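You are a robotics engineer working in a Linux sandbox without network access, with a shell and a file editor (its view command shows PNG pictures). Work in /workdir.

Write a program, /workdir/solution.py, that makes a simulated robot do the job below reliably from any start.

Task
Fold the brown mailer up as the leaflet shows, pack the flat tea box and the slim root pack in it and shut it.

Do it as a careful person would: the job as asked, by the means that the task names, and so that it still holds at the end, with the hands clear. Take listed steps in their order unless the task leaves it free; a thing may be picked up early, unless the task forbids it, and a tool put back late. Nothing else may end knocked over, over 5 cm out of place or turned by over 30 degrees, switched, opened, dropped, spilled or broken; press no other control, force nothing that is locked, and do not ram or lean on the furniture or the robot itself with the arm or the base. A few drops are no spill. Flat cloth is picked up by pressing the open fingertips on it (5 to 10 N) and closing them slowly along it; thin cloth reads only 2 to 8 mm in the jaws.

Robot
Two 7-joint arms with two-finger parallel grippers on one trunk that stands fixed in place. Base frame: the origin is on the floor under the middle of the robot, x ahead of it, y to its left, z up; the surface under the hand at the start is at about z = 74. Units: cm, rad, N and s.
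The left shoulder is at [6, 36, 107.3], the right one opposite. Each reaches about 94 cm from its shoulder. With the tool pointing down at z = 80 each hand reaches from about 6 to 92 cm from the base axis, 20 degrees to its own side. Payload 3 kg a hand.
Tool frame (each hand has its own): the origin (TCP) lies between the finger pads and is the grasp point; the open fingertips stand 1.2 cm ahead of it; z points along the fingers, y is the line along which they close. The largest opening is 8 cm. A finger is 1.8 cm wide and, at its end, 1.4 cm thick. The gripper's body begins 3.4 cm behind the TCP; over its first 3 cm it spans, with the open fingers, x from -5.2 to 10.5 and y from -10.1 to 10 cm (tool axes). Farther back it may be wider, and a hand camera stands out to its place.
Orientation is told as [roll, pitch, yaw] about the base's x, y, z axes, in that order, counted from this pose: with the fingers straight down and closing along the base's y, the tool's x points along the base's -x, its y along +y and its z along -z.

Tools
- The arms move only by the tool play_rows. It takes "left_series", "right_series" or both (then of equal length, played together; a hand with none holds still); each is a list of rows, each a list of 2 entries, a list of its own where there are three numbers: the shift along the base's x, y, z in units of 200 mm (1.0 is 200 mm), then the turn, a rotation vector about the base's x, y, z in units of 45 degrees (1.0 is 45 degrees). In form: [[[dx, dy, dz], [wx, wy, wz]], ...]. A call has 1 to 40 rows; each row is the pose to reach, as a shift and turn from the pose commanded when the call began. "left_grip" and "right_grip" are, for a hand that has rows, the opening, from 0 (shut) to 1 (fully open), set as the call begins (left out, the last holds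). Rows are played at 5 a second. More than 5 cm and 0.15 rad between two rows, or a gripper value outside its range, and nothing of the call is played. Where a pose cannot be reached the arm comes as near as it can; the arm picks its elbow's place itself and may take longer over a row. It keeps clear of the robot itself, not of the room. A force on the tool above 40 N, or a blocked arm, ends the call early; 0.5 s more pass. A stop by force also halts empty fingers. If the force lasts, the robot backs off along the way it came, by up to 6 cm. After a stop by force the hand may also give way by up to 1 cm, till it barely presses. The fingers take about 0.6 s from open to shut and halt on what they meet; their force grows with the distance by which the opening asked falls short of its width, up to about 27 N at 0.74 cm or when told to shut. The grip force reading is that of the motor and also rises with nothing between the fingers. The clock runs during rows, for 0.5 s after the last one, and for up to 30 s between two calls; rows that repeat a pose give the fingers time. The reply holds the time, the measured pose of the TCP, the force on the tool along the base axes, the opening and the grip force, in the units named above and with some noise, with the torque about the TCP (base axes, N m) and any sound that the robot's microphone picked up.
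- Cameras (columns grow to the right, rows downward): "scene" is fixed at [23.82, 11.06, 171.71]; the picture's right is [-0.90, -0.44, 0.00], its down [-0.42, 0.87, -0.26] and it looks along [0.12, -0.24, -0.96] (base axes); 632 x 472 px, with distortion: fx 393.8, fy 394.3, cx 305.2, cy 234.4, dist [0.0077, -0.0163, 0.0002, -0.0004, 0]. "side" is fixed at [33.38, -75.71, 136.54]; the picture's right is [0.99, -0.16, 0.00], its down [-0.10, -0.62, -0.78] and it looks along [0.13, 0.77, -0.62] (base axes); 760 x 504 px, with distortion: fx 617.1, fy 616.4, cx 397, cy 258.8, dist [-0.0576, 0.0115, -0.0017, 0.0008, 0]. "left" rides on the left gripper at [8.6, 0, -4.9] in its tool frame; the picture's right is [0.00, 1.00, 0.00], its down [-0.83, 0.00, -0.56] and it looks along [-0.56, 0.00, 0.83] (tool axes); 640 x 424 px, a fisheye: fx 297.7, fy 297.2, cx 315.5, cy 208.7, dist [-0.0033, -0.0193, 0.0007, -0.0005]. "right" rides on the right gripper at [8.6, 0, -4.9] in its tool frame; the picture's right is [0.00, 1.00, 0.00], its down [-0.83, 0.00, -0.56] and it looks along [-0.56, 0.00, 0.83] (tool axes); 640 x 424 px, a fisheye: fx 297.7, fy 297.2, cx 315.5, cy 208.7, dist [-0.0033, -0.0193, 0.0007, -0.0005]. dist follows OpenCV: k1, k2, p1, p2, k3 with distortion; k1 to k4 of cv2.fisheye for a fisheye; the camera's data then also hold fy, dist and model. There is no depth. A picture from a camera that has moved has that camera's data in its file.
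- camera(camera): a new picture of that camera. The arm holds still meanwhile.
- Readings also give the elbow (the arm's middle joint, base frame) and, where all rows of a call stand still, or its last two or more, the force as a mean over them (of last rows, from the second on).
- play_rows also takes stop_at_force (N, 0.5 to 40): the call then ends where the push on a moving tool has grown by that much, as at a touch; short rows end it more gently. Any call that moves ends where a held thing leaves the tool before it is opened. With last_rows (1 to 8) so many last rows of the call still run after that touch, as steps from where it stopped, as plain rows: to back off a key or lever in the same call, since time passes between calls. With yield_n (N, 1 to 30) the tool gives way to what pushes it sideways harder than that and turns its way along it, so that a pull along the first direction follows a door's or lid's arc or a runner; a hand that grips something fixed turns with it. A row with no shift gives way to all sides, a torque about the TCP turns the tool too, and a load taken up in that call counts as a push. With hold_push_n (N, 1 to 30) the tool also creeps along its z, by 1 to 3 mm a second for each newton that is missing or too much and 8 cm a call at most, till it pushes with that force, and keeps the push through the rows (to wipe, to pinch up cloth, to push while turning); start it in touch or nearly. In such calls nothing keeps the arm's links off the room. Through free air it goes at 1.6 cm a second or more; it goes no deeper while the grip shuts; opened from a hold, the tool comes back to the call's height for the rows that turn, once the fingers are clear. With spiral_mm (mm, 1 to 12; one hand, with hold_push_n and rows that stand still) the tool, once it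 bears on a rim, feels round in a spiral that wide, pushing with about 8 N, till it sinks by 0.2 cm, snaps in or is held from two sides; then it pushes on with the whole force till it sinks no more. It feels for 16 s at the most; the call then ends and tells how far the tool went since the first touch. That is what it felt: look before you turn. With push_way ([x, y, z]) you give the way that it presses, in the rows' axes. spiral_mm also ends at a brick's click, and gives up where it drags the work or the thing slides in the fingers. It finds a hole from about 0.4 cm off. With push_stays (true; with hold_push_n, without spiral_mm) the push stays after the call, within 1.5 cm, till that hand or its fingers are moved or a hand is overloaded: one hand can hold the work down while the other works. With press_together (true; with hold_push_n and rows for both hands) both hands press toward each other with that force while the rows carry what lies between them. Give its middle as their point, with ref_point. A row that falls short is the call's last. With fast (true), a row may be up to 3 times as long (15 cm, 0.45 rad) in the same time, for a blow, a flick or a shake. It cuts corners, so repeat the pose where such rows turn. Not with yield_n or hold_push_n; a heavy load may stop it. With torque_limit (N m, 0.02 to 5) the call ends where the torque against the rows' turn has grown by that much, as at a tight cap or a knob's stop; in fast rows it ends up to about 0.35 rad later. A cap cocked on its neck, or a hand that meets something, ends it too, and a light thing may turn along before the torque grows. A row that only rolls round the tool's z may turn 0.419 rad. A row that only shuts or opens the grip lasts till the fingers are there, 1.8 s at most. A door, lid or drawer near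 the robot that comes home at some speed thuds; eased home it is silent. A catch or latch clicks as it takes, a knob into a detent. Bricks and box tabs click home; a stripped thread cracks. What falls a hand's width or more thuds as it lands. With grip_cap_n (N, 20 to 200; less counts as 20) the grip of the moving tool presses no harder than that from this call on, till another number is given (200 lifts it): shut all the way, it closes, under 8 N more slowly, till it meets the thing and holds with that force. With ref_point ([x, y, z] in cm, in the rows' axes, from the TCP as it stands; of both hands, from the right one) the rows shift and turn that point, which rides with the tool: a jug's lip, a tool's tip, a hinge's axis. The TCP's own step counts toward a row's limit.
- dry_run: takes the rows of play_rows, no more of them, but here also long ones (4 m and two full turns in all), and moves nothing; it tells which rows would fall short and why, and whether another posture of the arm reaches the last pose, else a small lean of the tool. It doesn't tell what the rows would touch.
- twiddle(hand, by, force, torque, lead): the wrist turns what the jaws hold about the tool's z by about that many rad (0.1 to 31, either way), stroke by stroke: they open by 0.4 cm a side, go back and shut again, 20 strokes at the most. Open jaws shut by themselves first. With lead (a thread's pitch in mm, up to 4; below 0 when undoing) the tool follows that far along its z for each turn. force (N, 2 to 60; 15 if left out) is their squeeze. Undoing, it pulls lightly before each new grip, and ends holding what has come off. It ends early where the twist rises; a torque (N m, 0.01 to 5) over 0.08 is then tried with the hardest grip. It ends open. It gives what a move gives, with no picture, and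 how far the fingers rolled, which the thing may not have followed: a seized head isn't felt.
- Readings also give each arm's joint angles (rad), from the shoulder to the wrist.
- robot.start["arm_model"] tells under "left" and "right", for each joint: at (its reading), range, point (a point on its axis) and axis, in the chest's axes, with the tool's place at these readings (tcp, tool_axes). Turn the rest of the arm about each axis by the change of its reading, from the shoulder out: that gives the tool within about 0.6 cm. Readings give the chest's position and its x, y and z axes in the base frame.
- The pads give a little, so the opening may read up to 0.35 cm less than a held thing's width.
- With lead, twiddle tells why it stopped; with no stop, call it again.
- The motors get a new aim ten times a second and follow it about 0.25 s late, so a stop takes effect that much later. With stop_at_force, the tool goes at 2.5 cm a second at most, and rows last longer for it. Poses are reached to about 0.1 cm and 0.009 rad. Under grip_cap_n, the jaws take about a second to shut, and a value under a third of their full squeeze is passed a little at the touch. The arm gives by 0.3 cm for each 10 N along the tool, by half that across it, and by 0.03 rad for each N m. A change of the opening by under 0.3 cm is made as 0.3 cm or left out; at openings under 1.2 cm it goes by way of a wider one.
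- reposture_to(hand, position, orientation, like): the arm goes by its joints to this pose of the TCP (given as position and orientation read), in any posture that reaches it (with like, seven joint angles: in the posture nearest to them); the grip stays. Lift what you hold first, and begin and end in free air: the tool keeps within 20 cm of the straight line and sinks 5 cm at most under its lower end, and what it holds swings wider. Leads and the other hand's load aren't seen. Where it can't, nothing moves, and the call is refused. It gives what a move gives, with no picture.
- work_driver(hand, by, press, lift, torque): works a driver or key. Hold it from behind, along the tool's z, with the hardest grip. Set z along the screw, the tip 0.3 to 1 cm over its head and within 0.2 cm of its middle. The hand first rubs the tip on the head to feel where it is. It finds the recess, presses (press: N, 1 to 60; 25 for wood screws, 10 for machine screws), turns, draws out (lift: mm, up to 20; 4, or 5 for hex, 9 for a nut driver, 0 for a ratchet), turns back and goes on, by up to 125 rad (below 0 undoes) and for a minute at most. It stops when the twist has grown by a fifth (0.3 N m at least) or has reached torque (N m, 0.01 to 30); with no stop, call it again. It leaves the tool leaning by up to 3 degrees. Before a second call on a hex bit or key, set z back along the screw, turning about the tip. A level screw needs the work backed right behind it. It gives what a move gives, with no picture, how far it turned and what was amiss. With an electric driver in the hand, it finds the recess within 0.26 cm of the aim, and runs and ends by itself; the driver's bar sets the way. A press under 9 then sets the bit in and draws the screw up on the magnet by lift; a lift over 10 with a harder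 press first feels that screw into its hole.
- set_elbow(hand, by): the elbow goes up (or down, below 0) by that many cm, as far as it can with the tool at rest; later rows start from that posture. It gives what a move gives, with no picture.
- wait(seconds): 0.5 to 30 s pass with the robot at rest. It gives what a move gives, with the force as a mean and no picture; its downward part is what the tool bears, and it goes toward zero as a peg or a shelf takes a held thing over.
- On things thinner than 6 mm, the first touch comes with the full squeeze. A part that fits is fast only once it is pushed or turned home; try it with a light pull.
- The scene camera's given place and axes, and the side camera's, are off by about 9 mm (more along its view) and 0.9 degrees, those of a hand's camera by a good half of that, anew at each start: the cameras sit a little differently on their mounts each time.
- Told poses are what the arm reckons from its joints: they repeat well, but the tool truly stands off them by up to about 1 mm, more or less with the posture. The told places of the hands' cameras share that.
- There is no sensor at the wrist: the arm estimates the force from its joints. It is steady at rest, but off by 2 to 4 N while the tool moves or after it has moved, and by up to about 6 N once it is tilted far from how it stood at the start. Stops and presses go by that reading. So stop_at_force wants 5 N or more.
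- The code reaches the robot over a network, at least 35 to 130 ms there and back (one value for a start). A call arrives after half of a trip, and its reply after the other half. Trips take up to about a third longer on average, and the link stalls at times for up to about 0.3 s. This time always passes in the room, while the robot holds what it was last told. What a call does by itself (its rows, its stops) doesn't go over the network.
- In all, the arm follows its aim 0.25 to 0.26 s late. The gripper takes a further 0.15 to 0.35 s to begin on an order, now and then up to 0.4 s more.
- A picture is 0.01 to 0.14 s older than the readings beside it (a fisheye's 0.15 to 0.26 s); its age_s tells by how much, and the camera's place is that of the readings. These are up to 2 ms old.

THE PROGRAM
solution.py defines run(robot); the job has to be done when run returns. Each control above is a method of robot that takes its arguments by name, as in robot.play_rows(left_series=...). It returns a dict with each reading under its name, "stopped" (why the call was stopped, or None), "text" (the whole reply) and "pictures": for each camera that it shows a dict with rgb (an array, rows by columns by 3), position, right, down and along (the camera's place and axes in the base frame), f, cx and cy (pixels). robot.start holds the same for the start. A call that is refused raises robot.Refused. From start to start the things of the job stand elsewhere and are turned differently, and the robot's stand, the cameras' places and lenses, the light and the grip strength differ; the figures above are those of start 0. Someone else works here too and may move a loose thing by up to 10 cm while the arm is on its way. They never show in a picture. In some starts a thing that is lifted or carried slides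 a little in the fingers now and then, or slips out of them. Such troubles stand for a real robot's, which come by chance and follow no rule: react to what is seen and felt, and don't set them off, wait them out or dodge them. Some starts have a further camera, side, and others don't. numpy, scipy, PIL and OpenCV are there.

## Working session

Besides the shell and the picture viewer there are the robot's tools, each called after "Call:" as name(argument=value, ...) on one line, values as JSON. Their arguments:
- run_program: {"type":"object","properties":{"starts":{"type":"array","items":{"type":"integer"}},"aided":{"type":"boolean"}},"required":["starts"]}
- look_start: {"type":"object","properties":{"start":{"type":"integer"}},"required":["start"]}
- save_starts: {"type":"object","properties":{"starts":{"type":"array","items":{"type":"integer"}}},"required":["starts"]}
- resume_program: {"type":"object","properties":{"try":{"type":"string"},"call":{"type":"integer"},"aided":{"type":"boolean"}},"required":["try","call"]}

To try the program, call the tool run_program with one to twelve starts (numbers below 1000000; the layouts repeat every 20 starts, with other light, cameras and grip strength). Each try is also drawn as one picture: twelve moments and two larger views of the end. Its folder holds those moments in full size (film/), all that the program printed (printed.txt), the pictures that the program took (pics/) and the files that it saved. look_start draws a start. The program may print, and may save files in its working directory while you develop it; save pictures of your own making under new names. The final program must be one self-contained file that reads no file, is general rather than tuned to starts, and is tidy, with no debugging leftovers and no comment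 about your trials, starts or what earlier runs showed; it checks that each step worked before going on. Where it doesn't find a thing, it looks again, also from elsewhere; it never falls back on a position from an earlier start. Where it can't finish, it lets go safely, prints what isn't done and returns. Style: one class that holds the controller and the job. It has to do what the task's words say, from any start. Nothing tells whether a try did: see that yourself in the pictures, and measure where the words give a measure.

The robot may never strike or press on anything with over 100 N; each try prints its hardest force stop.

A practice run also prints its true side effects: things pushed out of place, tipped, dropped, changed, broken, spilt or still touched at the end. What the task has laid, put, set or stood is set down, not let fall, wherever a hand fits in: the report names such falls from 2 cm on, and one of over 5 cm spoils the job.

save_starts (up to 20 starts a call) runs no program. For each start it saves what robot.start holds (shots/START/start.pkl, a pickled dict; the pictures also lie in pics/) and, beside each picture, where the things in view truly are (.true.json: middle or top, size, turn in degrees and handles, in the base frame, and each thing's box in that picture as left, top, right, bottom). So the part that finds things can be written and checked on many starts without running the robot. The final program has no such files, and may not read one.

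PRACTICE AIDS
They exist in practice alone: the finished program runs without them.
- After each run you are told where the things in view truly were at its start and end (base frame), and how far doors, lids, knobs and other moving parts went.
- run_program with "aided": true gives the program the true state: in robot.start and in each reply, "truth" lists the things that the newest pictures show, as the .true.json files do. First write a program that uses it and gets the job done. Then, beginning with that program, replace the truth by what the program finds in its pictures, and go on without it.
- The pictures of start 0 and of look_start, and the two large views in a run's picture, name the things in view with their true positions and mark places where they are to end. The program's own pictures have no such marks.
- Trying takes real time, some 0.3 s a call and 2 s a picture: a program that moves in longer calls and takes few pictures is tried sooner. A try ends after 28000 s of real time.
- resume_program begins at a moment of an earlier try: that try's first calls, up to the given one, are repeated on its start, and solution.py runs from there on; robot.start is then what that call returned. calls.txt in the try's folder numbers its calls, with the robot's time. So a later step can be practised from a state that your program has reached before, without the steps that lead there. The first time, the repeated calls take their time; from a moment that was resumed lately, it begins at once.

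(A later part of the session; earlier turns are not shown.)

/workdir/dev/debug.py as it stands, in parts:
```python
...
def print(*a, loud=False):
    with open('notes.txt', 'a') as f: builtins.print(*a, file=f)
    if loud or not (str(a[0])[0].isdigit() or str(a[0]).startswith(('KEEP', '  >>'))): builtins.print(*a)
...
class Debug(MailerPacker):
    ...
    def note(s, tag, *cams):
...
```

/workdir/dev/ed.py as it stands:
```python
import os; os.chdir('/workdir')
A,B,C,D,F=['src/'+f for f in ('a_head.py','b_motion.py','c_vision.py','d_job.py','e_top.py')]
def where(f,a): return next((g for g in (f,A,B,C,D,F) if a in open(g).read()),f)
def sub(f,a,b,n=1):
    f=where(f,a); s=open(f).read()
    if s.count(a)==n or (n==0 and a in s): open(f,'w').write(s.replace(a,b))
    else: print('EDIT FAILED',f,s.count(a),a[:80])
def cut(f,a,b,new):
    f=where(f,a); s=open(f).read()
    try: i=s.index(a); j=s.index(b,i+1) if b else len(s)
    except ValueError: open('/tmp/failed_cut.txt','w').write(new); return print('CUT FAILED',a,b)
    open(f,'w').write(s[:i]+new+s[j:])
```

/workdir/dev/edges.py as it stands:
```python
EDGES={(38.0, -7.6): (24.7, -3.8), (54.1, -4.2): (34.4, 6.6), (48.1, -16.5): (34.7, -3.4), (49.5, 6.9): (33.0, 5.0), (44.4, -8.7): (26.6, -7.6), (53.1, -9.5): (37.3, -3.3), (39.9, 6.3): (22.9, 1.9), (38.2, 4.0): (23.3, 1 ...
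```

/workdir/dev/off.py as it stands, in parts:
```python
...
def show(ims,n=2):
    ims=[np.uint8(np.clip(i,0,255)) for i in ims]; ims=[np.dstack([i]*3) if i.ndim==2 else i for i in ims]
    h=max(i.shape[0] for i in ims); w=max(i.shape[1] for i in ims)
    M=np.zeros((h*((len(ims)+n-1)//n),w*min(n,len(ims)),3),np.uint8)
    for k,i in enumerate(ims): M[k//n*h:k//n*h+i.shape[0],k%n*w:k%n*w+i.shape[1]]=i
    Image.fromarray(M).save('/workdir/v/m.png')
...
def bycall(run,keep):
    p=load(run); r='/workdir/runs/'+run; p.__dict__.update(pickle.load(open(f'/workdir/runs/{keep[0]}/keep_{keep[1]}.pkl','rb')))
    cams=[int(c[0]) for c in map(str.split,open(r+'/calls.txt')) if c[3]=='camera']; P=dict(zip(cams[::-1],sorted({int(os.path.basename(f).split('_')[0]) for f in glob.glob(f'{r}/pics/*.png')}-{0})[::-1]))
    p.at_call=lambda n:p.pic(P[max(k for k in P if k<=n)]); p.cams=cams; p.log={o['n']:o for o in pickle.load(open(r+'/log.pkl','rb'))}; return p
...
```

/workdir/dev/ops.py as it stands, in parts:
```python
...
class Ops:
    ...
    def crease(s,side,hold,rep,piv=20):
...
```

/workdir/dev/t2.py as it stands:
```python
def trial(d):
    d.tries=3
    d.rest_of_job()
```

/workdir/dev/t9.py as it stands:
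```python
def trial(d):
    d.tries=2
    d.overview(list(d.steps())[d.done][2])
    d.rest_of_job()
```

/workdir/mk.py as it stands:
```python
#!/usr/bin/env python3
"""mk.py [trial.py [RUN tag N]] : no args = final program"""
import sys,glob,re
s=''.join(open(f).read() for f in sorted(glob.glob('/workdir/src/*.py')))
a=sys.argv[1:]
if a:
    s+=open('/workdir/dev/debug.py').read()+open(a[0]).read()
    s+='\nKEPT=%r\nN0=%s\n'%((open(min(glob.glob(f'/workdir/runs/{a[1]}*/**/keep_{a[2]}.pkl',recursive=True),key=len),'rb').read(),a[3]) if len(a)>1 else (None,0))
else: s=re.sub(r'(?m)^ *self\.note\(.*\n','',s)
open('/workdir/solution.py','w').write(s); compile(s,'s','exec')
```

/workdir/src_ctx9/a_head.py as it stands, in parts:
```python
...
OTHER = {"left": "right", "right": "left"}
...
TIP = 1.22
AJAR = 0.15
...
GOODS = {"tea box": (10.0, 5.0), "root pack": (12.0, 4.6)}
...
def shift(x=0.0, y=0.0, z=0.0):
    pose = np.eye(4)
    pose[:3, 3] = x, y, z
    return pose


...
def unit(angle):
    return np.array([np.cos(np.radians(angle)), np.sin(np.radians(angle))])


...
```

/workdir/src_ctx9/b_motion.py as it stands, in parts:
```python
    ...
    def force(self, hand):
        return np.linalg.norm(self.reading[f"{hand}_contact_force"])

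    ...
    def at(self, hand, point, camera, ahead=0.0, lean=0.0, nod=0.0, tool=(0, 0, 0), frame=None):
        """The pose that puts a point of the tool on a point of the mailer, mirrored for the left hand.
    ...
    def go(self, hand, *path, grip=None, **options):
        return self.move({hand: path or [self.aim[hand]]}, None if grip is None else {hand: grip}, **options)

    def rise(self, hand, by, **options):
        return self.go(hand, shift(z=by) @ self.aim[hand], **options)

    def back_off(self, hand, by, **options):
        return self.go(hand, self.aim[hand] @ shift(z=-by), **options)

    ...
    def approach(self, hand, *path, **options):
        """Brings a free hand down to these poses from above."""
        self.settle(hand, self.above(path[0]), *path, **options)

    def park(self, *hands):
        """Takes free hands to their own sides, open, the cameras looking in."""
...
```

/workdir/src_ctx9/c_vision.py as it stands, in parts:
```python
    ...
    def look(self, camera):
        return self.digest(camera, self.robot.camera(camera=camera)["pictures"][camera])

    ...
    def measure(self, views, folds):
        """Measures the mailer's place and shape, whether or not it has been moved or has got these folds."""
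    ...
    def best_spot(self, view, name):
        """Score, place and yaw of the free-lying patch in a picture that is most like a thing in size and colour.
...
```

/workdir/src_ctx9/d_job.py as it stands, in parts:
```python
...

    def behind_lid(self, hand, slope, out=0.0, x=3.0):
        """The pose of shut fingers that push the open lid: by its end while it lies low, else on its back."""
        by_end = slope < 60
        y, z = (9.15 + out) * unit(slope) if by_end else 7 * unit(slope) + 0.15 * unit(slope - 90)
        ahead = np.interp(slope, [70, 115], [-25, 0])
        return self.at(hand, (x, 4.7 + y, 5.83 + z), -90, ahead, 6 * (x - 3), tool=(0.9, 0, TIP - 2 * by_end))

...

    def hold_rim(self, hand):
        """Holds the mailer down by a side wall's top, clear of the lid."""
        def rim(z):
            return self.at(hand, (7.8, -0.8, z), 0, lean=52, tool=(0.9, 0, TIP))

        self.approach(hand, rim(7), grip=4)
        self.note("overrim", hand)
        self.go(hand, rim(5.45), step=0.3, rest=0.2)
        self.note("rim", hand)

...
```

```bash
cd /workdir && cat > /tmp/e.py <<'E'
exec(open('/workdir/dev/ed.py').read())
cut(D,'    def hold_rim(self, hand):','',r'''    def hold_corner(self, hand):
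        """Holds the mailer down by the front end of a side wall, which lid, wing and flap all pass."""
        def finger(x, z):
            return self.at(hand, (x, -5.05, z), 0, lean=52, tool=(0.9, 0, TIP))

        self.approach(hand, finger(8.5, 8), finger(7.62, 6.6), grip=AJAR)
        self.go(hand, finger(7.62, 6), finger(7.5, 5.25), step=0.15, rest=0.4)
        self.note("corner", hand, OTHER[hand])
        if self.force(hand) < 7:
            raise RuntimeError("there is nothing to hold down")

    def leave_corner(self, hand):
        self.go(hand, shift(z=0.8) @ self.aim[hand] @ shift(z=-0.15), step=0.3)
        self.back_off(hand, 5, step=1)

    def raise_lid(self):
        """Lifts the lid by its end and pushes it well past upright."""
        hand = self.near
        lifter = partial(self.behind_lid, hand)
        self.hold_corner(self.far)
        self.approach(hand, lifter(5, 3.3), grip=0)
        self.go(hand, *map(lifter, (*range(5, 111, 15), 120, 128, 135)), step=1, rest=4)
        self.note("flip", hand, "scene")
        self.go(hand, lifter(120), lifter(105), lifter(95), lifter(95) @ shift(z=-6), step=1)
        self.note("rest", hand, "scene")
        self.leave_corner(self.far)
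        self.park(hand)

    def straddle(self, hand, slope, tuck, on_lid, on_tuck, behind=0.0):
        """Pose and opening that put one finger on the lid and one on its flap, this far from their crease."""
        corner = np.array([4.68 + behind, 5.83]) + 8.97 * unit(180 - slope)
        rear = corner + on_lid * unit(-slope) + 0.15 * unit(90 - slope)
        front = corner + on_tuck * unit(180 - slope + tuck) + 0.15 * unit(90 - slope + tuck)
        ahead = np.degrees(np.arctan2(*(rear - front)[::-1]))
        pose = self.at(hand, (1, *(rear + front) / 2), 0, ahead, 10, tool=(0.9, 0, TIP))
        return pose, np.linalg.norm(rear - front)

    def curl(self, hand, *stages, behind=0.0):
        for slope, tuck, *contacts in stages:
            pose, opening = self.straddle(hand, slope, tuck, *contacts, behind)
            self.go(hand, pose, grip=opening, step=0.4, rest=0.4)
            self.state.update(lid=90 - slope, tuck=tuck)
            self.note(f"{slope}", hand)

    def tuck_in(self, hand):
        """Curls the flap and lowers the lid, till the hand's camera shows the flap behind the front wall."""
        pose, opening = self.straddle(hand, 66, 72, 2.3, 3)
        self.approach(hand, self.straddle(hand, 66, 72, 2.3, 3, 1.8)[0] @ shift(z=-4), grip=opening + 1)
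        self.go(hand, pose, step=1, rest=0.2)
        self.curl(hand, (56, 80, 2.4, 3))
        for behind in (0.2, 0.5, 0.8):
            self.curl(hand, (50, 95, 2.6, 2.9))
            self.measure([self.look(hand)], {})
            self.curl(hand, (46, 106, 2.8, 2.8), (42, 115, 3.1, 2.7), (33, 117, 3.6, 2.6), behind=behind)
            self.curl(hand, (24, 112, 3.9, 2.3), (15, 104, 3.9, 1.3))
            self.measure([self.look(hand)], {"tuck": 75})
            if self.state["tuck"] > 83:
                return
            self.curl(hand, (24, 75, 3.4, 2.6), (33, 72, 3, 3.2), (44, 80, 2.6, 3.2))

    def press_lid(self, hand):
        def finger(z):
            return self.at(hand, (1, -2.5, z), 0, lean=10, tool=(0.9, 0, TIP))

        self.go(hand, finger(8), grip=0, rest=0.6)
        self.go(hand, finger(5.4), step=0.2, rest=1)
        self.note("pressed", hand)
        self.go(hand, finger(8), step=0.3)

    def shut(self):
        self.hold_corner(self.far)
        self.tuck_in(self.near)
        self.leave_corner(self.far)
        self.curl(self.near, (7, 96, 4.2, 0.2), (-1.5, 88, 4.2, -0.7))
        self.rise(self.near, 2, step=0.3)
        self.press_lid(self.near)
        self.park(self.near)
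''')
sub(D,'''slope, out=0.0, x=3.0):''','''slope, out=0.0, x=-1.0):''')
sub(D,'''-90, ahead, 6 * (x - 3), tool''','''-90, ahead, 7 + x, tool''')
E
python3 /tmp/e.py; cat dev/post.py | head -150
```

```text
"""vectorised kinematic check. post.py [scan] [rand] [layouts]"""
import sys,os; os.environ['OMP_NUM_THREADS']='1'; sys.path.insert(0,'/workdir/dev')
import fake
from fake import *
SKIP=('f','move','go','settle','rise','back_off','both','bend','let_go','take_hold','press_down','pinch','approach','<genexpr>','<listcomp>','one','trial','<module>','attempt')
def label():
    f=sys._getframe(1); st=[]
    while f:
        if f.f_code.co_filename=='solution.py' and f.f_code.co_name not in SKIP: st.append(f'{f.f_code.co_name}:{f.f_lineno}')
        f=f.f_back
    return st[0] if not st[0].startswith(('park','overview')) else st[0].split(':')[0]+'@'+st[-1]
class Rec:
    Refused=KeyError
    def __init__(s,n):
        s.start=pickle.load(open(f'/workdir/shots/{n%20}/start.pkl','rb')); s.s=dict(s.start); s.s['text']='t: click'; s.bad=s.ev=[]
        s.cur={h:(np.array(s.s[h+'_position']),lib.R0) for h in SIDES}
    rows=Fake.rows; camera=Fake.camera; wait=Fake.wait
    def play_rows(s,**a):
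        s.s=dict(s.s); s.s['stopped']='x' if 'stop_at_force' in a else None; lab=label()
        P={h:s.rows(h,a[h+'_series']) for h in SIDES if h+'_series' in a}; n=len(next(iter(P.values()))[0]); assert n<=40
        M={h:R.as_matrix()@lib.R0 for h,(p,R) in P.items()}
        for i in range(n):
            if i and all(a[h+'_series'][i]==a[h+'_series'][i-1] for h in P): continue
            s.cur={**s.cur,**{h:(P[h][0][i],M[h][i]) for h in P}}; s.ev.append((lab,s.cur,{},tuple(P)))
        for h,(p,R) in P.items():
            s.s[h+'_position']=list(p[-1]+[0,0,(1.5 if n==12 else .9)*('stop_at_force' in a)]); s.s[h+'_orientation']=list(R[-1].as_euler('xyz'))
            if h+'_grip' in a: s.s[h+'_width']=4.7 if a.get('grip_cap_n')==20 else max(.29,a[h+'_grip']*8)
        s.s['t']=round(s.s['t']+.5+n*.2,1); return s.s
    def reposture_to(s,hand,position,orientation,like=None):
        s.cur={**s.cur,hand:(np.array(position),Rotation.from_euler('xyz',orientation).as_matrix()@lib.R0)}; s.ev.append((label(),s.cur,{hand:like},(hand,)))
        s.s={**s.s,hand+'_position':list(position),hand+'_orientation':list(orientation),'t':s.s['t']+4}; return s.s
    def dry_run(s,**a):
        h=list(a)[0][:-7]; p,R=s.rows(h,a[h+'_series']); H=HP@(R[-1].as_matrix()@lib.R0).T+p[-1]; w=p[-1]-(R[-1].as_matrix()@lib.R0)[:,2]*24
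        return {h+' hand would fall short':((H[:,0]<16.5)&(H[:,2]<74.8)).any()}
fake.Fake=Rec
def fk(a,q):
    R=np.tile(np.eye(3),(len(q),1,1)); t=np.zeros((len(q),3)); P=[];A=[]; d=q-a.q0; S=np.sin(d); C=1-np.cos(d)
    for i,(p,x) in enumerate(zip(a.pt,a.ax)):
        K=np.array([[0,-x[2],x[1]],[x[2],0,-x[0]],[-x[1],x[0],0]]); P.append(R@p+t); A.append(R@x)
        R=R@(np.eye(3)+S[:,i,None,None]*K+C[:,i,None,None]*(K@K)); t=P[-1]-R@p
    return R@a.tcp+t,R@a.R,np.stack(P,1),np.stack(A,1)
def ik(a,q,p,R,it):
    for i in range(it+1):
        x,X,P,A=fk(a,q); e=np.c_[(p-x)/30,Rotation.from_matrix(R@X.swapaxes(1,2)).as_rotvec() if it>5 else np.cross(X,R,axis=1).sum(2)/2]
        if i==it: break
        J=np.concatenate([np.cross(A,x[:,None]-P)/30,A],2)
        for k in range(2):
            dq=(J@np.linalg.solve(J.swapaxes(1,2)@J+1e-3*np.eye(6),e[...,None]))[...,0]
            lock=((q<=a.lo)&(dq<0))|((q>=a.hi)&(dq>0))
            if not lock.any(): break
            J=J*~lock[...,None]
        q=np.clip(q+dq*np.minimum(1,.3/(np.abs(dq).max(1,keepdims=True)+1e-9)),a.lo,a.hi)
    return q,30*(np.linalg.norm(e[:,:3],axis=1)+np.linalg.norm(e[:,3:],axis=1)),(x,X,P,A)
RAD=np.array([6.5]*8+[5.6]*4+[3.6]*6+[4.7]*4+[4.5]*3+[4.6]*5)
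def bodies(a,x,R,P,A):
    P=P.swapaxes(0,1); A=A.swapaxes(0,1); d=A[4]; sg=A[5]*a.sg; z=R[...,2]; w=x-z*((x-P[4])*z).sum(1,keepdims=True); L=np.linspace
    return np.concatenate([L(P[1],P[2],5),L(P[3]-6*A[3],P[3]+6*A[3],3),L(P[4]-38.4*d,P[4]-23*d,4),L(P[4]-20*d+4*sg,P[4]-5*d+9.5*sg,6),L(P[4]-sg,P[4]+8.8*sg,4),L(P[4],w,3),L(w-4*z,w+7*z,5)]).swapaxes(0,1)
ARM={h:kin.Arm(h) for h in SIDES}
for h,a in ARM.items():
    a.sg=np.sign(a.ax[5][1])*SIDES[h]; a.flip=np.sign(a.ax[4]@(a.pt[4]-a.pt[3]))
def swivel(a,q):
    x,X,P,A=a.fk(q); u=P[4]-P[1]; u/=np.linalg.norm(u); e=P[3]-P[1]; up=np.array([0,0,1.])-u[2]*u; up/=np.linalg.norm(up)
    return np.degrees(np.arctan2(e@np.cross(u,up),e@up))
def family(p,R,angles):
    a=ARM['right']; q,_=a.ik(np.array([-.9,-.45,.7,2.55,.4,.9,-1.8]),p,R,0,30); out=[]; prev=np.array([1,0,-1,0,0,0,0.])
    for t in angles:
        while swivel(a,q)<t:
            x,X,P,A=a.fk(q); n=np.linalg.svd(np.r_[np.cross(A,x-P).T/30,A.T])[2][-1]; n*=np.sign(swivel(a,q+.01*n)-swivel(a,q)); q,_=a.ik(q+.02*n,p,R,0,2)
        out.append(q)
    return np.array(out)
def track(E,h,angles):
    a=ARM[h]; L=len(E); K=len(angles) if angles else 1; N=max(map(len,E)); q=np.tile(a.q0,(L*K,1)); O={k:[] for k in 'q e B x R'.split()}; fam=None
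    for i in range(N):
        ev=[e[min(i,len(e)-1)] for e in E]; p=np.repeat([e[1][h][0] for e in ev],K,0); R=np.repeat([e[1][h][1] for e in ev],K,0); it=3 if i else 30
        for l,e in enumerate(ev):
            if h in e[2] and i<len(E[l]):
                if angles and fam is None: m=np.diag([1,SIDES[h],1]); fam=family(m@e[1][h][0],m@e[1][h][1]@m,[-15,-10,-5,0,5,10,15,20]+angles); fam[8:]=fam[8:]*[1,-1,1,1,1,1,1]+[-np.pi,0,np.pi,0,0,0,0]; h=='right' and 'v' in sys.argv and print(fam)
                q[l*K:l*K+K]=(fam[8:] if e[2][h][0]<-1 else fam[:8]) if angles else e[2][h]; it=12
        q,er,(x,X,P,A)=ik(a,q,p,R,it); A[:,4]*=a.flip
        for k,v in zip(O,(q.copy(),er,bodies(a,x,X,P,A),x,X)): O[k].append(np.float32(v))
    return {k:np.array(v).reshape(N,L,K,*v[0].shape[1:]) for k,v in O.items()}
def boxd(pts,x,R):
    d=np.abs(((pts-x[...,None,:])@R)[...,None,:]-np.float32(HB.mean(2)))-np.float32(HB[...,1]-HB[...,0])/2
    return (np.linalg.norm(np.maximum(d,0),axis=-1)+np.minimum(d.max(-1),0)).min(-1)
def rec(n):
    out=sys.stdout; sys.stdout=open(os.devnull,'w'); r=fake.one(n); sys.stdout=out; return r
def metrics(z):
    l,T,leaf,n=z; M={}
    for h in SIDES:
        t={k:v for k,v in T[h].items()}; a=ARM[h]; m=np.minimum(t['q']-a.lo,a.hi-t['q']); H=np.float32(lib.HULL)@t['R'].swapaxes(-1,-2)+t['x'][...,None,:]
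        M[h[0]+' lim']=np.where(t['e']>.3,-t['e'],m.min(-1)),m.argmin(-1)+1
        pts=np.concatenate([t['B'],H],-2); r=np.r_[RAD,[0]*H.shape[-2]]
        d=H[...,2]-74; M[h[0]+' hull']=d.min(-1),d.argmin(-1)
        d=t['B'][...,2]-RAD-74; M[h[0]+' low']=d.min(-1),d.argmin(-1)
        d=np.linalg.norm(np.maximum(np.abs(apply(leaf,pts))-[20,.3,14.5],0),axis=-1)-r; M[h[0]+' leaf']=d.min(-1),d.argmin(-1)
    A,B=T['left'],T['right']; I=slice(12,None)
    D=(np.linalg.norm(A['B'][...,I,None,:]-B['B'][...,None,I,:],axis=-1)-RAD[I,None]-RAD[I]).min((-1,-2))
    G=np.stack([D,(boxd(A['B'][...,I,:],B['x'],B['R'])-RAD[I]).min(-1),(boxd(B['B'][...,I,:],A['x'],A['R'])-RAD[I]).min(-1)]); M['gap']=G.min(0),G.argmin(0)
    if D.shape[1]==1:
        near=np.linalg.norm(A['x']-B['x'],axis=-1)<26; g=np.full(D.shape,9.)
        g[near]=np.minimum(*[boxd(np.float32(HP)@u['R'][near].swapaxes(-1,-2)+u['x'][near][:,None],v['x'][near],v['R'][near]).min(-1) for u,v in ((A,B),(B,A))]); M['hands']=g,np.int8(g*0)
    return M
LIM={'lim':.1,'hull':1.5,'low':3,'leaf':3,'gap':1.5,'hands':.5}
if __name__=='__main__':
    from multiprocessing import Pool
    N=[int(a) for a in sys.argv[1:] if a.isdigit()] or (list(range(20,60)) if 'rand' in sys.argv else list(range(20))); angles=[45,55,60,65,70,75,80,85] if 'scan' in sys.argv else None
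    pool=Pool(2); res=pool.map(rec,N); E=[r[0] for r in res]; print('time',res[0][1][-1]['t'],'calls',res[0][1][-1]['n'])
    T=dict(zip(SIDES,pool.starmap(track,[(E,h,angles) for h in SIDES])))
    MM=pool.map(metrics,[(l,{h:{k:v[:len(E[l]),l] for k,v in T[h].items()} for h in SIDES},res[l][3],N[l]) for l in range(len(N))])
    pickle.dump((N,E,{h:T[h]['q'] for h in SIDES},[r[2] for r in res]),open('/tmp/post.pkl','wb')); W={}
    for l,M in enumerate(MM):
        labs=np.array([e[0].split(':')[0] if angles else e[0] for e in E[l]]); mv={h[0]:np.array([h in e[3] for e in E[l]]) for h in SIDES}
        for lab in dict.fromkeys(labs):
            for k,(v,i) in M.items():
                sel=(labs==lab)&(mv[k[0]] if k[1]==' ' else True)
                if sel.any(): j=v[sel].argmin(0); W.setdefault((str(lab),k),[]).append((v[sel].min(0),i[sel][j,range(len(j))],N[l]))
    for (lab,k),L in W.items():
        V=np.array([x[0] for x in L]); lim=LIM[k.split()[-1]]
        if V.min()>=lim: continue
        if angles: print(f'{lab[:22]:22s}{k:8s}',' '.join(f'{max(v,-9.9):5.2f}/{L[j][1][c]:<2d}' if v<lim else '   .    ' for c,(v,j) in enumerate(zip(V.min(0),V.argmin(0)))))
        else: print(lab,k,f'x{(V<lim).sum()}',' '.join(f'{L[j][2]}:{V[j,0]:.2f}/{L[j][1][0]}' for j in V[:,0].argsort()[:3] if V[j,0]<lim))
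```

```bash
cd /workdir && python3 - <<'E'
exec(open('/workdir/dev/ed.py').read())
sub(D,'''-90, ahead, 7 + x, tool''','''-90, ahead, 2 * (x + 1), tool''')
E
cat dev/fake.py | tail -50
```

```text
                pts=np.r_[B[0],np.c_[H,H[:,0]*0]]; L=apply(s.leaf,pts[:,:3]); dl=(np.linalg.norm(np.maximum(np.abs(L)-[20,.3,14.5],0),axis=1)-pts[:,3]).min()
                if dl<3: s.flag(h[0]+' leaflet',dl)
            c=clear(s.b['left'],s.b['right'])
            if c[0]<(.5 if c[1]=='hands' else 1.5): s.flag('gap',*c)
        for h,(p,R) in P.items():
            s.s[h+'_position']=list(p[-1]+[0,0,.9*('stop_at_force' in a)]); s.s[h+'_orientation']=list(R[-1].as_euler('xyz')); s.s[h+'_joint angles']=s.q[h]
            if h+'_grip' in a: s.s[h+'_width']=4.7 if a.get('grip_cap_n')==20 else max(.29,a[h+'_grip']*8)
        s.s['t']=round(s.s['t']+.5+n*.2,1); return s.s
    def reposture_to(s,hand,position,orientation,like=None):
        s.q[hand],e=s.arm[hand].ik(np.array(like,float),np.array(position),Rotation.from_euler('xyz',orientation).as_matrix()@lib.R0,gain=0,it=30); s.b[hand]=body(s.arm[hand],s.q[hand])
        s.s={**s.s,hand+'_position':position,hand+'_orientation':orientation,hand+'_joint angles':s.q[hand]}; return s.s
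    def camera(s,camera): return {'pictures':{camera:s.start['pictures'][camera]}}
    def dry_run(s,right_series):
        q=s.q['right']; p,R=s.rows('right',right_series)
        for i in range(len(p)): q,e=s.arm['right'].ik(q,p[i],R[i].as_matrix()@lib.R0,gain=0,it=30)
        return {'right hand would fall short':e>.3 or trunk(body(s.arm['right'],q))<0}
    def wait(s,seconds): return s.s
def one(n):
    T=truth(n); m=T['brown mailer']; ex,ey=EDGES[tuple(m['centre'][:2])]; bench=shift(ex,0,74)@turn(z=ey-90); F=Fake(n)
    lf=T.get('leaflet') or {'centre':[ex+52,m['centre'][1],87.3],'yaw':ey-90}
    F.leaf=np.linalg.inv(shift(*lf['centre'])@turn(z=lf['yaw'])@turn(x=-28))
    P={k:shift(*T[t]['centre'])@turn(z=T[t]['yaw']) for k,t in (('root pack','slim root pack'),('tea box','flat tea box'))}
    room=np.min([(np.abs(apply(np.linalg.inv(P[k]),GRID)[...,:2])-np.array(GOODS[k])/2).max(2) for k in P]+[(np.abs(apply(np.linalg.inv(shift(*lf['centre'])@turn(z=lf['yaw'])),GRID)[...,:2])-[20,7]).max(2)],0).astype(np.float32)
    class D(Debug):
        quiet=True
        def look(s,c): return {'camera':c}
        def search(s,v,*a):
            if s.bench is None: s.state.update(x=m['centre'][0],y=m['centre'][1],yaw=m['yaw'])
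        def fit(s,*a,**k): return 500
        def in_sight(s,*a): return True
        def measure(s,v,folds): s.state.update(folds)
        def patch(s,*a): return np.zeros((2,2,2))
        def track(s,v,k,poses,*a):
            return poses[0] if len(poses)<2 else s.box
        def ground(s,*a): return 0
        def find_edge(s,*a): return bench
        def map_room(s,*a): s.room=room
        def find_good(s,v,k): return P[k]
        def keep(s,t): s.marks=getattr(s,'marks',[])+[(round(s.state['x']),round(s.state['y']))]
    for k,v in OVER.items(): setattr(D,k,v)
    d=D(F); trial(d); return F.bad,d.robot.log,d.marks,F.leaf
OVER={}
if __name__=='__main__':
    from multiprocessing import Pool
    N=[int(a) for a in sys.argv[1:] if a.isdigit()] or list(range(20))
    out=sys.stdout; sys.stdout=open(os.devnull,'w'); res=Pool(2).map(one,N); sys.stdout=out
    pickle.dump(dict(zip(N,res)),open('/tmp/fake.pkl','wb'))
    for k in sorted({k for r in res for k in r[0]},key=lambda k:int(k[0].split(':')[1])):
        L=sorted((r[0][k],n) for n,r in zip(N,res) if k in r[0])
        print(*k,f'x{len(L)}',' '.join(f'{n}:{v:.1f}{i}' for (v,i),n in L[:3]))
```

```bash
cd /workdir && python3 - <<'E'
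s=open('dev/fake.py').read()
s=s.replace("def measure(s,v,folds): s.state.update(folds)","def measure(s,v,folds): s.state.update(folds if len(v)>1 else {})\n        def force(s,h): return 12")
open('dev/fake.py','w').write(s)
E
./mk.py dev/t2.py && time python3 dev/post.py | grep -v "hull\|/2" | cut -c1-150
```

```text
time 835.7 calls 304
pick_up:930 l lim x1 6:0.08/4
pick_up:937 l lim x1 6:0.08/4
carry_in:954 l lim x1 6:0.08/4
raise_lid:1043 r leaf x2 14:1.22/48 18:2.57/46
raise_lid:1044 r leaf x1 14:1.89/48
raise_lid:1043 l leaf x3 7:1.00/46 15:1.43/46 9:2.57/46
raise_lid:1044 l leaf x2 7:1.69/46 15:2.12/46
real	0m21.911s
user	0m37.106s
sys	0m0.859s
```

```bash
cd /workdir && python3 dev/post.py 0 1 3 9 12 | grep "gap\|hands" | cut -c1-150; ./mk.py dev/t9.py 079_start9 8 350 && sed -i 's/^    d.overview(list(d.steps())\[d.done\]\[2\])$/    pass/' solution.py && tail -8 solution.py | cut -c1-100
```

```text
    pickle.dump(d.robot.log, open('log.pkl', 'wb'))
def trial(d):
    d.tries=2
    pass
    d.rest_of_job()

KEPT=b'\x80\x04\x95\x90L\x00\x00\x00\x00\x00\x00}\x94(\x8c\x03aim\x94}\x94(\x8c\x04left\x94\x8c\x16n
N0=350
```

Call:
resume_program(try="079_start9", call=350, aided=true)

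```text
start 9: the program ran to its end; ended at 794 s after 74 calls; force stops 2, the hardest at 50 N; side effects: none; picture: runs/081_start9/film.png
truly, at the start (base frame, cm): brown mailer middle [37.5, 3.2, 74.1], turned -119.0 degrees; flat tea box middle [33.0, -25.6, 74.8], turned 7.0 degrees; brown mailer inside top [37.8, 3.0, 74.3], turned -119.0 degrees; slim root pack middle [34.5, 26.5, 74.8], turned 161.0 degrees; muslin middle [45.7, -40.3, 75.8], its own corners [[54.7, -42.6, 74.5], [51.4, -35.5, 74.1], [38.4, -33.1, 74.1], [41.6, -49.7, 74.1]], 23% lying open; brown mailer tuck flap middle [56.6, -7.3, 74.1], turned to -0.0 degrees (shut 90.0, open 0.0); brown mailer left inner wall middle [45.6, 18.1, 74.1], turned to -0.0 degrees (shut 90.0, open 0.0); brown mailer right lid wing middle [46.3, -11.6, 74.1], turned to 0.0 degrees (shut 90.0, open 0.0); brown mailer left wall top middle [44.1, 15.4, 74.1], turned to -0.0 degrees (shut 90.0, open 0.0); brown mailer lid middle [50.5, -3.9, 74.1], turned to -0.0 degrees (shut 90.0, open 0.0); brown mailer left outer wall middle [42.6, 12.6, 74.1], turned to -0.0 degrees (shut 90.0, open 0.0); folded yellow t-shirt middle [50.8, 59.3, 76.9], turned -95.0 degrees; brown mailer left back ear middle [48.5, 8.0, 74.1], turned to 0.0 degrees (shut 90.0, open 0.0); leaflet middle [78.5, 3.6, 87.3], turned -107.0 degrees; folded yellow t-shirt middle [52.6, 59.6, 74.9], turned -97.0 degrees; brown mailer left lid wing middle [54.7, 3.8, 74.1], turned to 0.0 degrees (shut 90.0, open 0.0)
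truly, at the end (base frame, cm): brown mailer middle [53.4, 15.2, 74.2], turned -84.0 degrees; flat tea box middle [41.0, 3.8, 74.8], turned 85.0 degrees; brown mailer inside top [53.8, 15.3, 74.3], turned -84.0 degrees; slim root pack middle [40.2, 3.8, 76.5], turned 100.0 degrees; muslin middle [45.7, -40.3, 75.8], its own corners [[54.7, -42.6, 74.5], [51.4, -35.5, 74.1], [38.4, -33.1, 74.1], [41.6, -49.7, 74.1]], 23% lying open; brown mailer left lid wing middle [52.8, 23.8, 81.3], turned to -18.8 degrees (shut 90.0, open 0.0); brown mailer left wall top middle [52.5, 22.7, 79.8], turned to 95.1 degrees (shut 90.0, open 0.0); brown mailer left outer wall middle [52.5, 23.0, 77.0], turned to 89.5 degrees (shut 90.0, open 0.0); brown mailer left front ear middle [49.9, 22.4, 76.8], turned to 89.4 degrees (shut 90.0, open 0.0); brown mailer left inner wall middle [52.6, 22.3, 77.0], turned to 84.2 degrees (shut 90.0, open 0.0); brown mailer left back ear middle [55.2, 23.0, 76.9], turned to 89.4 degrees (shut 90.0, open 0.0); folded yellow t-shirt middle [50.8, 59.3, 76.9], turned -95.0 degrees; brown mailer lid middle [53.7, 15.3, 80.7], turned to 80.1 degrees (shut 90.0, open 0.0); folded yellow t-shirt middle [52.6, 59.6, 74.9], turned -97.0 degrees; brown mailer tuck flap middle [49.2, 14.7, 79.0], turned to 98.0 degrees (shut 90.0, open 0.0); steel platter middle [47.5, -61.6, 75.2], turned -96.0 degrees
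truly, parts that move: brown mailer tuck flap turns from 90 (shut) to 0 (open) degrees: -0 at the start, -0 to 127.7 on the way, 98 at the end; brown mailer left inner wall turns from 90 (shut) to 0 (open) degrees: -0 at the start, -0.1 to 109.9 on the way, 84.2 at the end; brown mailer right lid wing turns from 90 (shut) to 0 (open) degrees: 0 at the start, -43.2 to 0 on the way, -23.1 at the end; brown mailer left wall top turns from 90 (shut) to 0 (open) degrees: -0 at the start, -2.7 to 98.8 on the way, 95.1 at the end; brown mailer lid turns from 90 (shut) to 0 (open) degrees: -0 at the start, -124.4 to 90.4 on the way, 80.1 at the end; brown mailer left outer wall turns from 90 (shut) to 0 (open) degrees: -0 at the start, -0 to 90.5 on the way, 89.5 at the end; brown mailer left back ear turns from 90 (shut) to 0 (open) degrees: 0 at the start, -12 to 143.2 on the way, 89.4 at the end; brown mailer left lid wing turns from 90 (shut) to 0 (open) degrees: 0 at the start, -25.2 to 0 on the way, -18.8 at the end
raise the lid: there is nothing to hold down
ALL DONE
```

View /workdir/runs/081_start9/film.png

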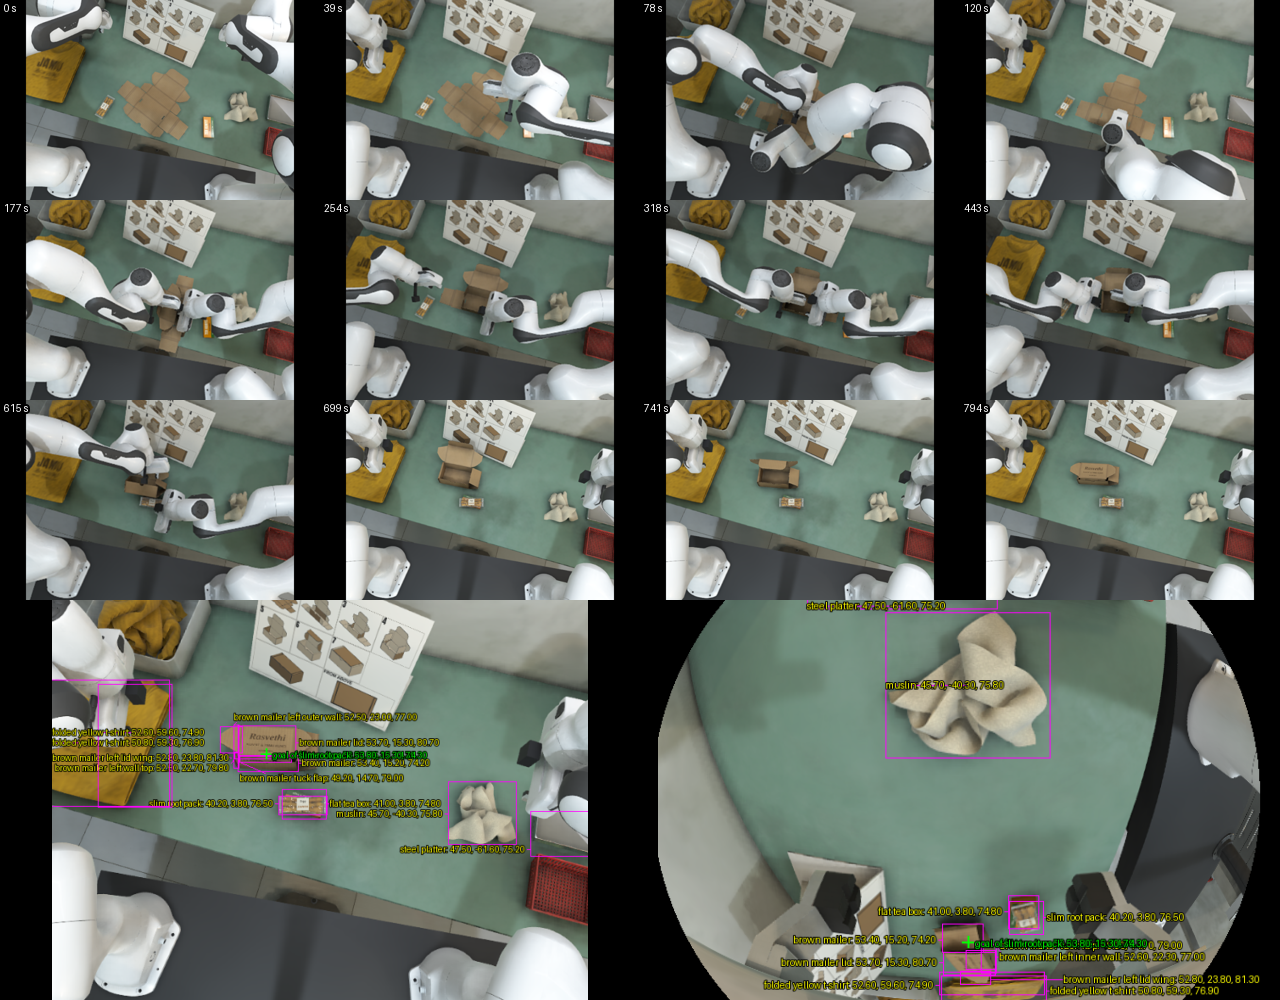

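```bash
cd /workdir; cat runs/081_start9/notes.txt | cut -c1-200 | head -50; diff <(cut -c1-120 runs/079_start9/calls.txt | head -350) <(cut -c1-120 runs/081_start9/calls.txt | head -350) | head -30
```

```text
355 corner e(-11.54,10.56,4.3) f91 b89 Lw-1 Rfe85 Rbe84 Ro37 Rp58 Ri53 Rw-1 tea(-0.0,-0.0,0.8,1,t0) roo(0.1,-0.8,2.5,16,t0)
raise the lid: there is nothing to hold down
356 trouble e(-11.54,10.56,4.3)
  >> 358 693.8 ["stopped in row 2 (right hand): the arm was blocked (arm near the robot's body); the commanded pose is now the measured one"]
363 measured 4 0.011 83 85 -60 76 e(-0.04,0.06,0.3) tea(10.7,-11.3,0.8,-3,t0) roo(10.8,-12.1,2.5,12,t0)
367 corner e(-0.04,0.06,0.3) l-64 Rbe87 Rp64 Ri61 Fr(3,-2,14)
372 flip e(-0.51,-0.86,6.3) l43 Rw-32 Fr(2,-2,11)
375 rest e(-0.61,-0.87,7.3) l8 Rw-15 Fr(2,-1,11)
384 measured 2 0.008 91 87 11 78 e(-0.08,0.10,0.3) Rp58 Ri53 tea(9.9,-11.7,0.8,-10,t0) roo(9.8,-12.5,2.5,5,t0)
KEEP 9 384 740.4
388 corner e(-0.08,0.10,0.3) Rp64 Ri60 Fr(1,-3,14)
392 56 e(-0.31,-0.18,2.3) l32 t82 Rw-35 Fr(2,-3,12)
394 50 e(-0.31,-0.18,2.3) l38 t97 Rw-38 Fr(2,-3,12)
395 measured 2 0.001 88 93 28 96 e(-0.01,-0.36,0.0) tea(9.7,-12.2,0.8,-12,t0) roo(9.6,-13.0,2.5,3,t0) Fr(2,-3,12)
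397 46 e(-0.12,-0.45,0.0) l40 t114 Fr(2,-3,12)
399 42 e(-0.12,-0.45,1.0) l43 t122 Rw-39 Fr(2,-3,12)
401 33 e(-0.12,-0.45,1.0) l50 Rw-41 Fl(2,-0,8) Fr(2,-2,12)
403 24 e(-0.12,-0.45,1.0) l61 t120 Lp92 Lw-7 Fr(2,-3,12)
405 15 e(-0.12,-0.45,1.0) l69 t110 Lp95 Lw-10 Rw-43 Fl(1,-1,9) Fr(2,-3,11)
406 measured 2 0.001 90 90 75 104 e(-0.08,-0.19,0.3) Fl(1,-1,9) Fr(2,-3,11)
410 7 e(-0.15,0.02,0.3) l80 t98 Li84 Lw-18 Rw-29
412 -1.5 e(-0.15,0.02,0.3) l86 t93 Lw-22 Rw-31 Fl(-1,1,11)
416 pressed e(-0.02,1.72,-1.7) l90 t89 Lw-25 Ri63 Fl(-2,0,16)
424 measured 2 0.003 90 89 87 89 e(-0.18,0.04,-0.4) l80 t98 Lw-19 Rbe84 Ro32 Ri60 Rw-23 tea(9.8,-13.6,0.8,-11,t0) roo(9.7,-14.3,2.5,4,t0)
KEEP 10 424 794.2
ALL DONE
90,266c90,266
< 90 200.7 s reposture_to
< 91 207.6 s reposture_to
< 92 208.9 s play_rows
< 93 209.0 s camera
< 94 209.1 s camera
< 95 209.2 s camera
< 96 214.1 s play_rows
< 97 215.4 s play_rows
< 98 217.6 s play_rows
< 99 225.4 s play_rows
< 100 225.5 s camera
< 101 225.6 s camera
< 102 228.6 s play_rows
< 103 236.4 s play_rows
< 104 236.5 s camera
< 105 238.5 s play_rows
< 106 238.5 s camera
< 107 240.1 s play_rows
< 108 247.9 s play_rows
< 109 248.0 s camera
< 110 250.2 s play_rows
< 111 250.2 s camera
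< 112 254.4 s play_rows
< 113 255.4 s play_rows
< 114 255.5 s camera
< 115 257.9 s play_rows
< 116 260.3 s play_rows
< 117 261.9 s play_rows
< 118 261.9 s camera
```

```bash
cd /workdir; cat > dev/o3.py <<'E'
exec(open('/workdir/dev/off.py').read())
p=bycall('079_start10',('079_start10',4)); ims=[]
for c in (228,229,231):
    v=p.at_call(c); print(v['camera'],[np.round(p.best_spot(v,k),2) for k in GOODS])
    ims+= [v['rgb'],v['table']*255]
show(ims[0::2]+ims[1::2],3)
E
python3 dev/o3.py; ls dev
```

```text
scene [array([  0.73,  43.  , -16.75, 165.  ]), array([ 0.84, 52.75, 39.75, 60.  ])]
left [array([  0.87,  42.  , -16.75, 165.  ]), array([ 0.8 , 53.  , 40.25, 57.  ])]
right [array([  0.67,  43.25, -17.25, 162.  ]), array([  0.76,  41.25, -16.5 , 162.  ])]
c1.py
c2.py
calls.sh
chain.py
debug.py
e1.py
e10.py
e11.py
e12.py
e13.py
e14.py
e15.py
e16.py
e17.py
e18.py
e19.py
e2.py
e20.py
e21.py
e22.py
e23.py
e24.py
e25.py
e3.py
e4.py
e5.py
e6.py
e7.py
e8.py
e9.py
ed.py
edge0.py
edges.py
fake.py
g1.py
gaps.py
geo.py
j2.py
jt.py
k1.py
k2.py
k3.py
k4.py
k5.py
kin.py
latch.py
lg.py
lib.py
model.py
mont.py
nt
o1.py
o2.py
o3.py
off.py
ops.py
ops_046.py
pc.py
post.py
post2.py
room.py
sc.py
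st.py
stg.py
t1.py
t2.py
t3.py
t4.py
t5.py
t8.py
t9.py
tab.py
v1.py
```

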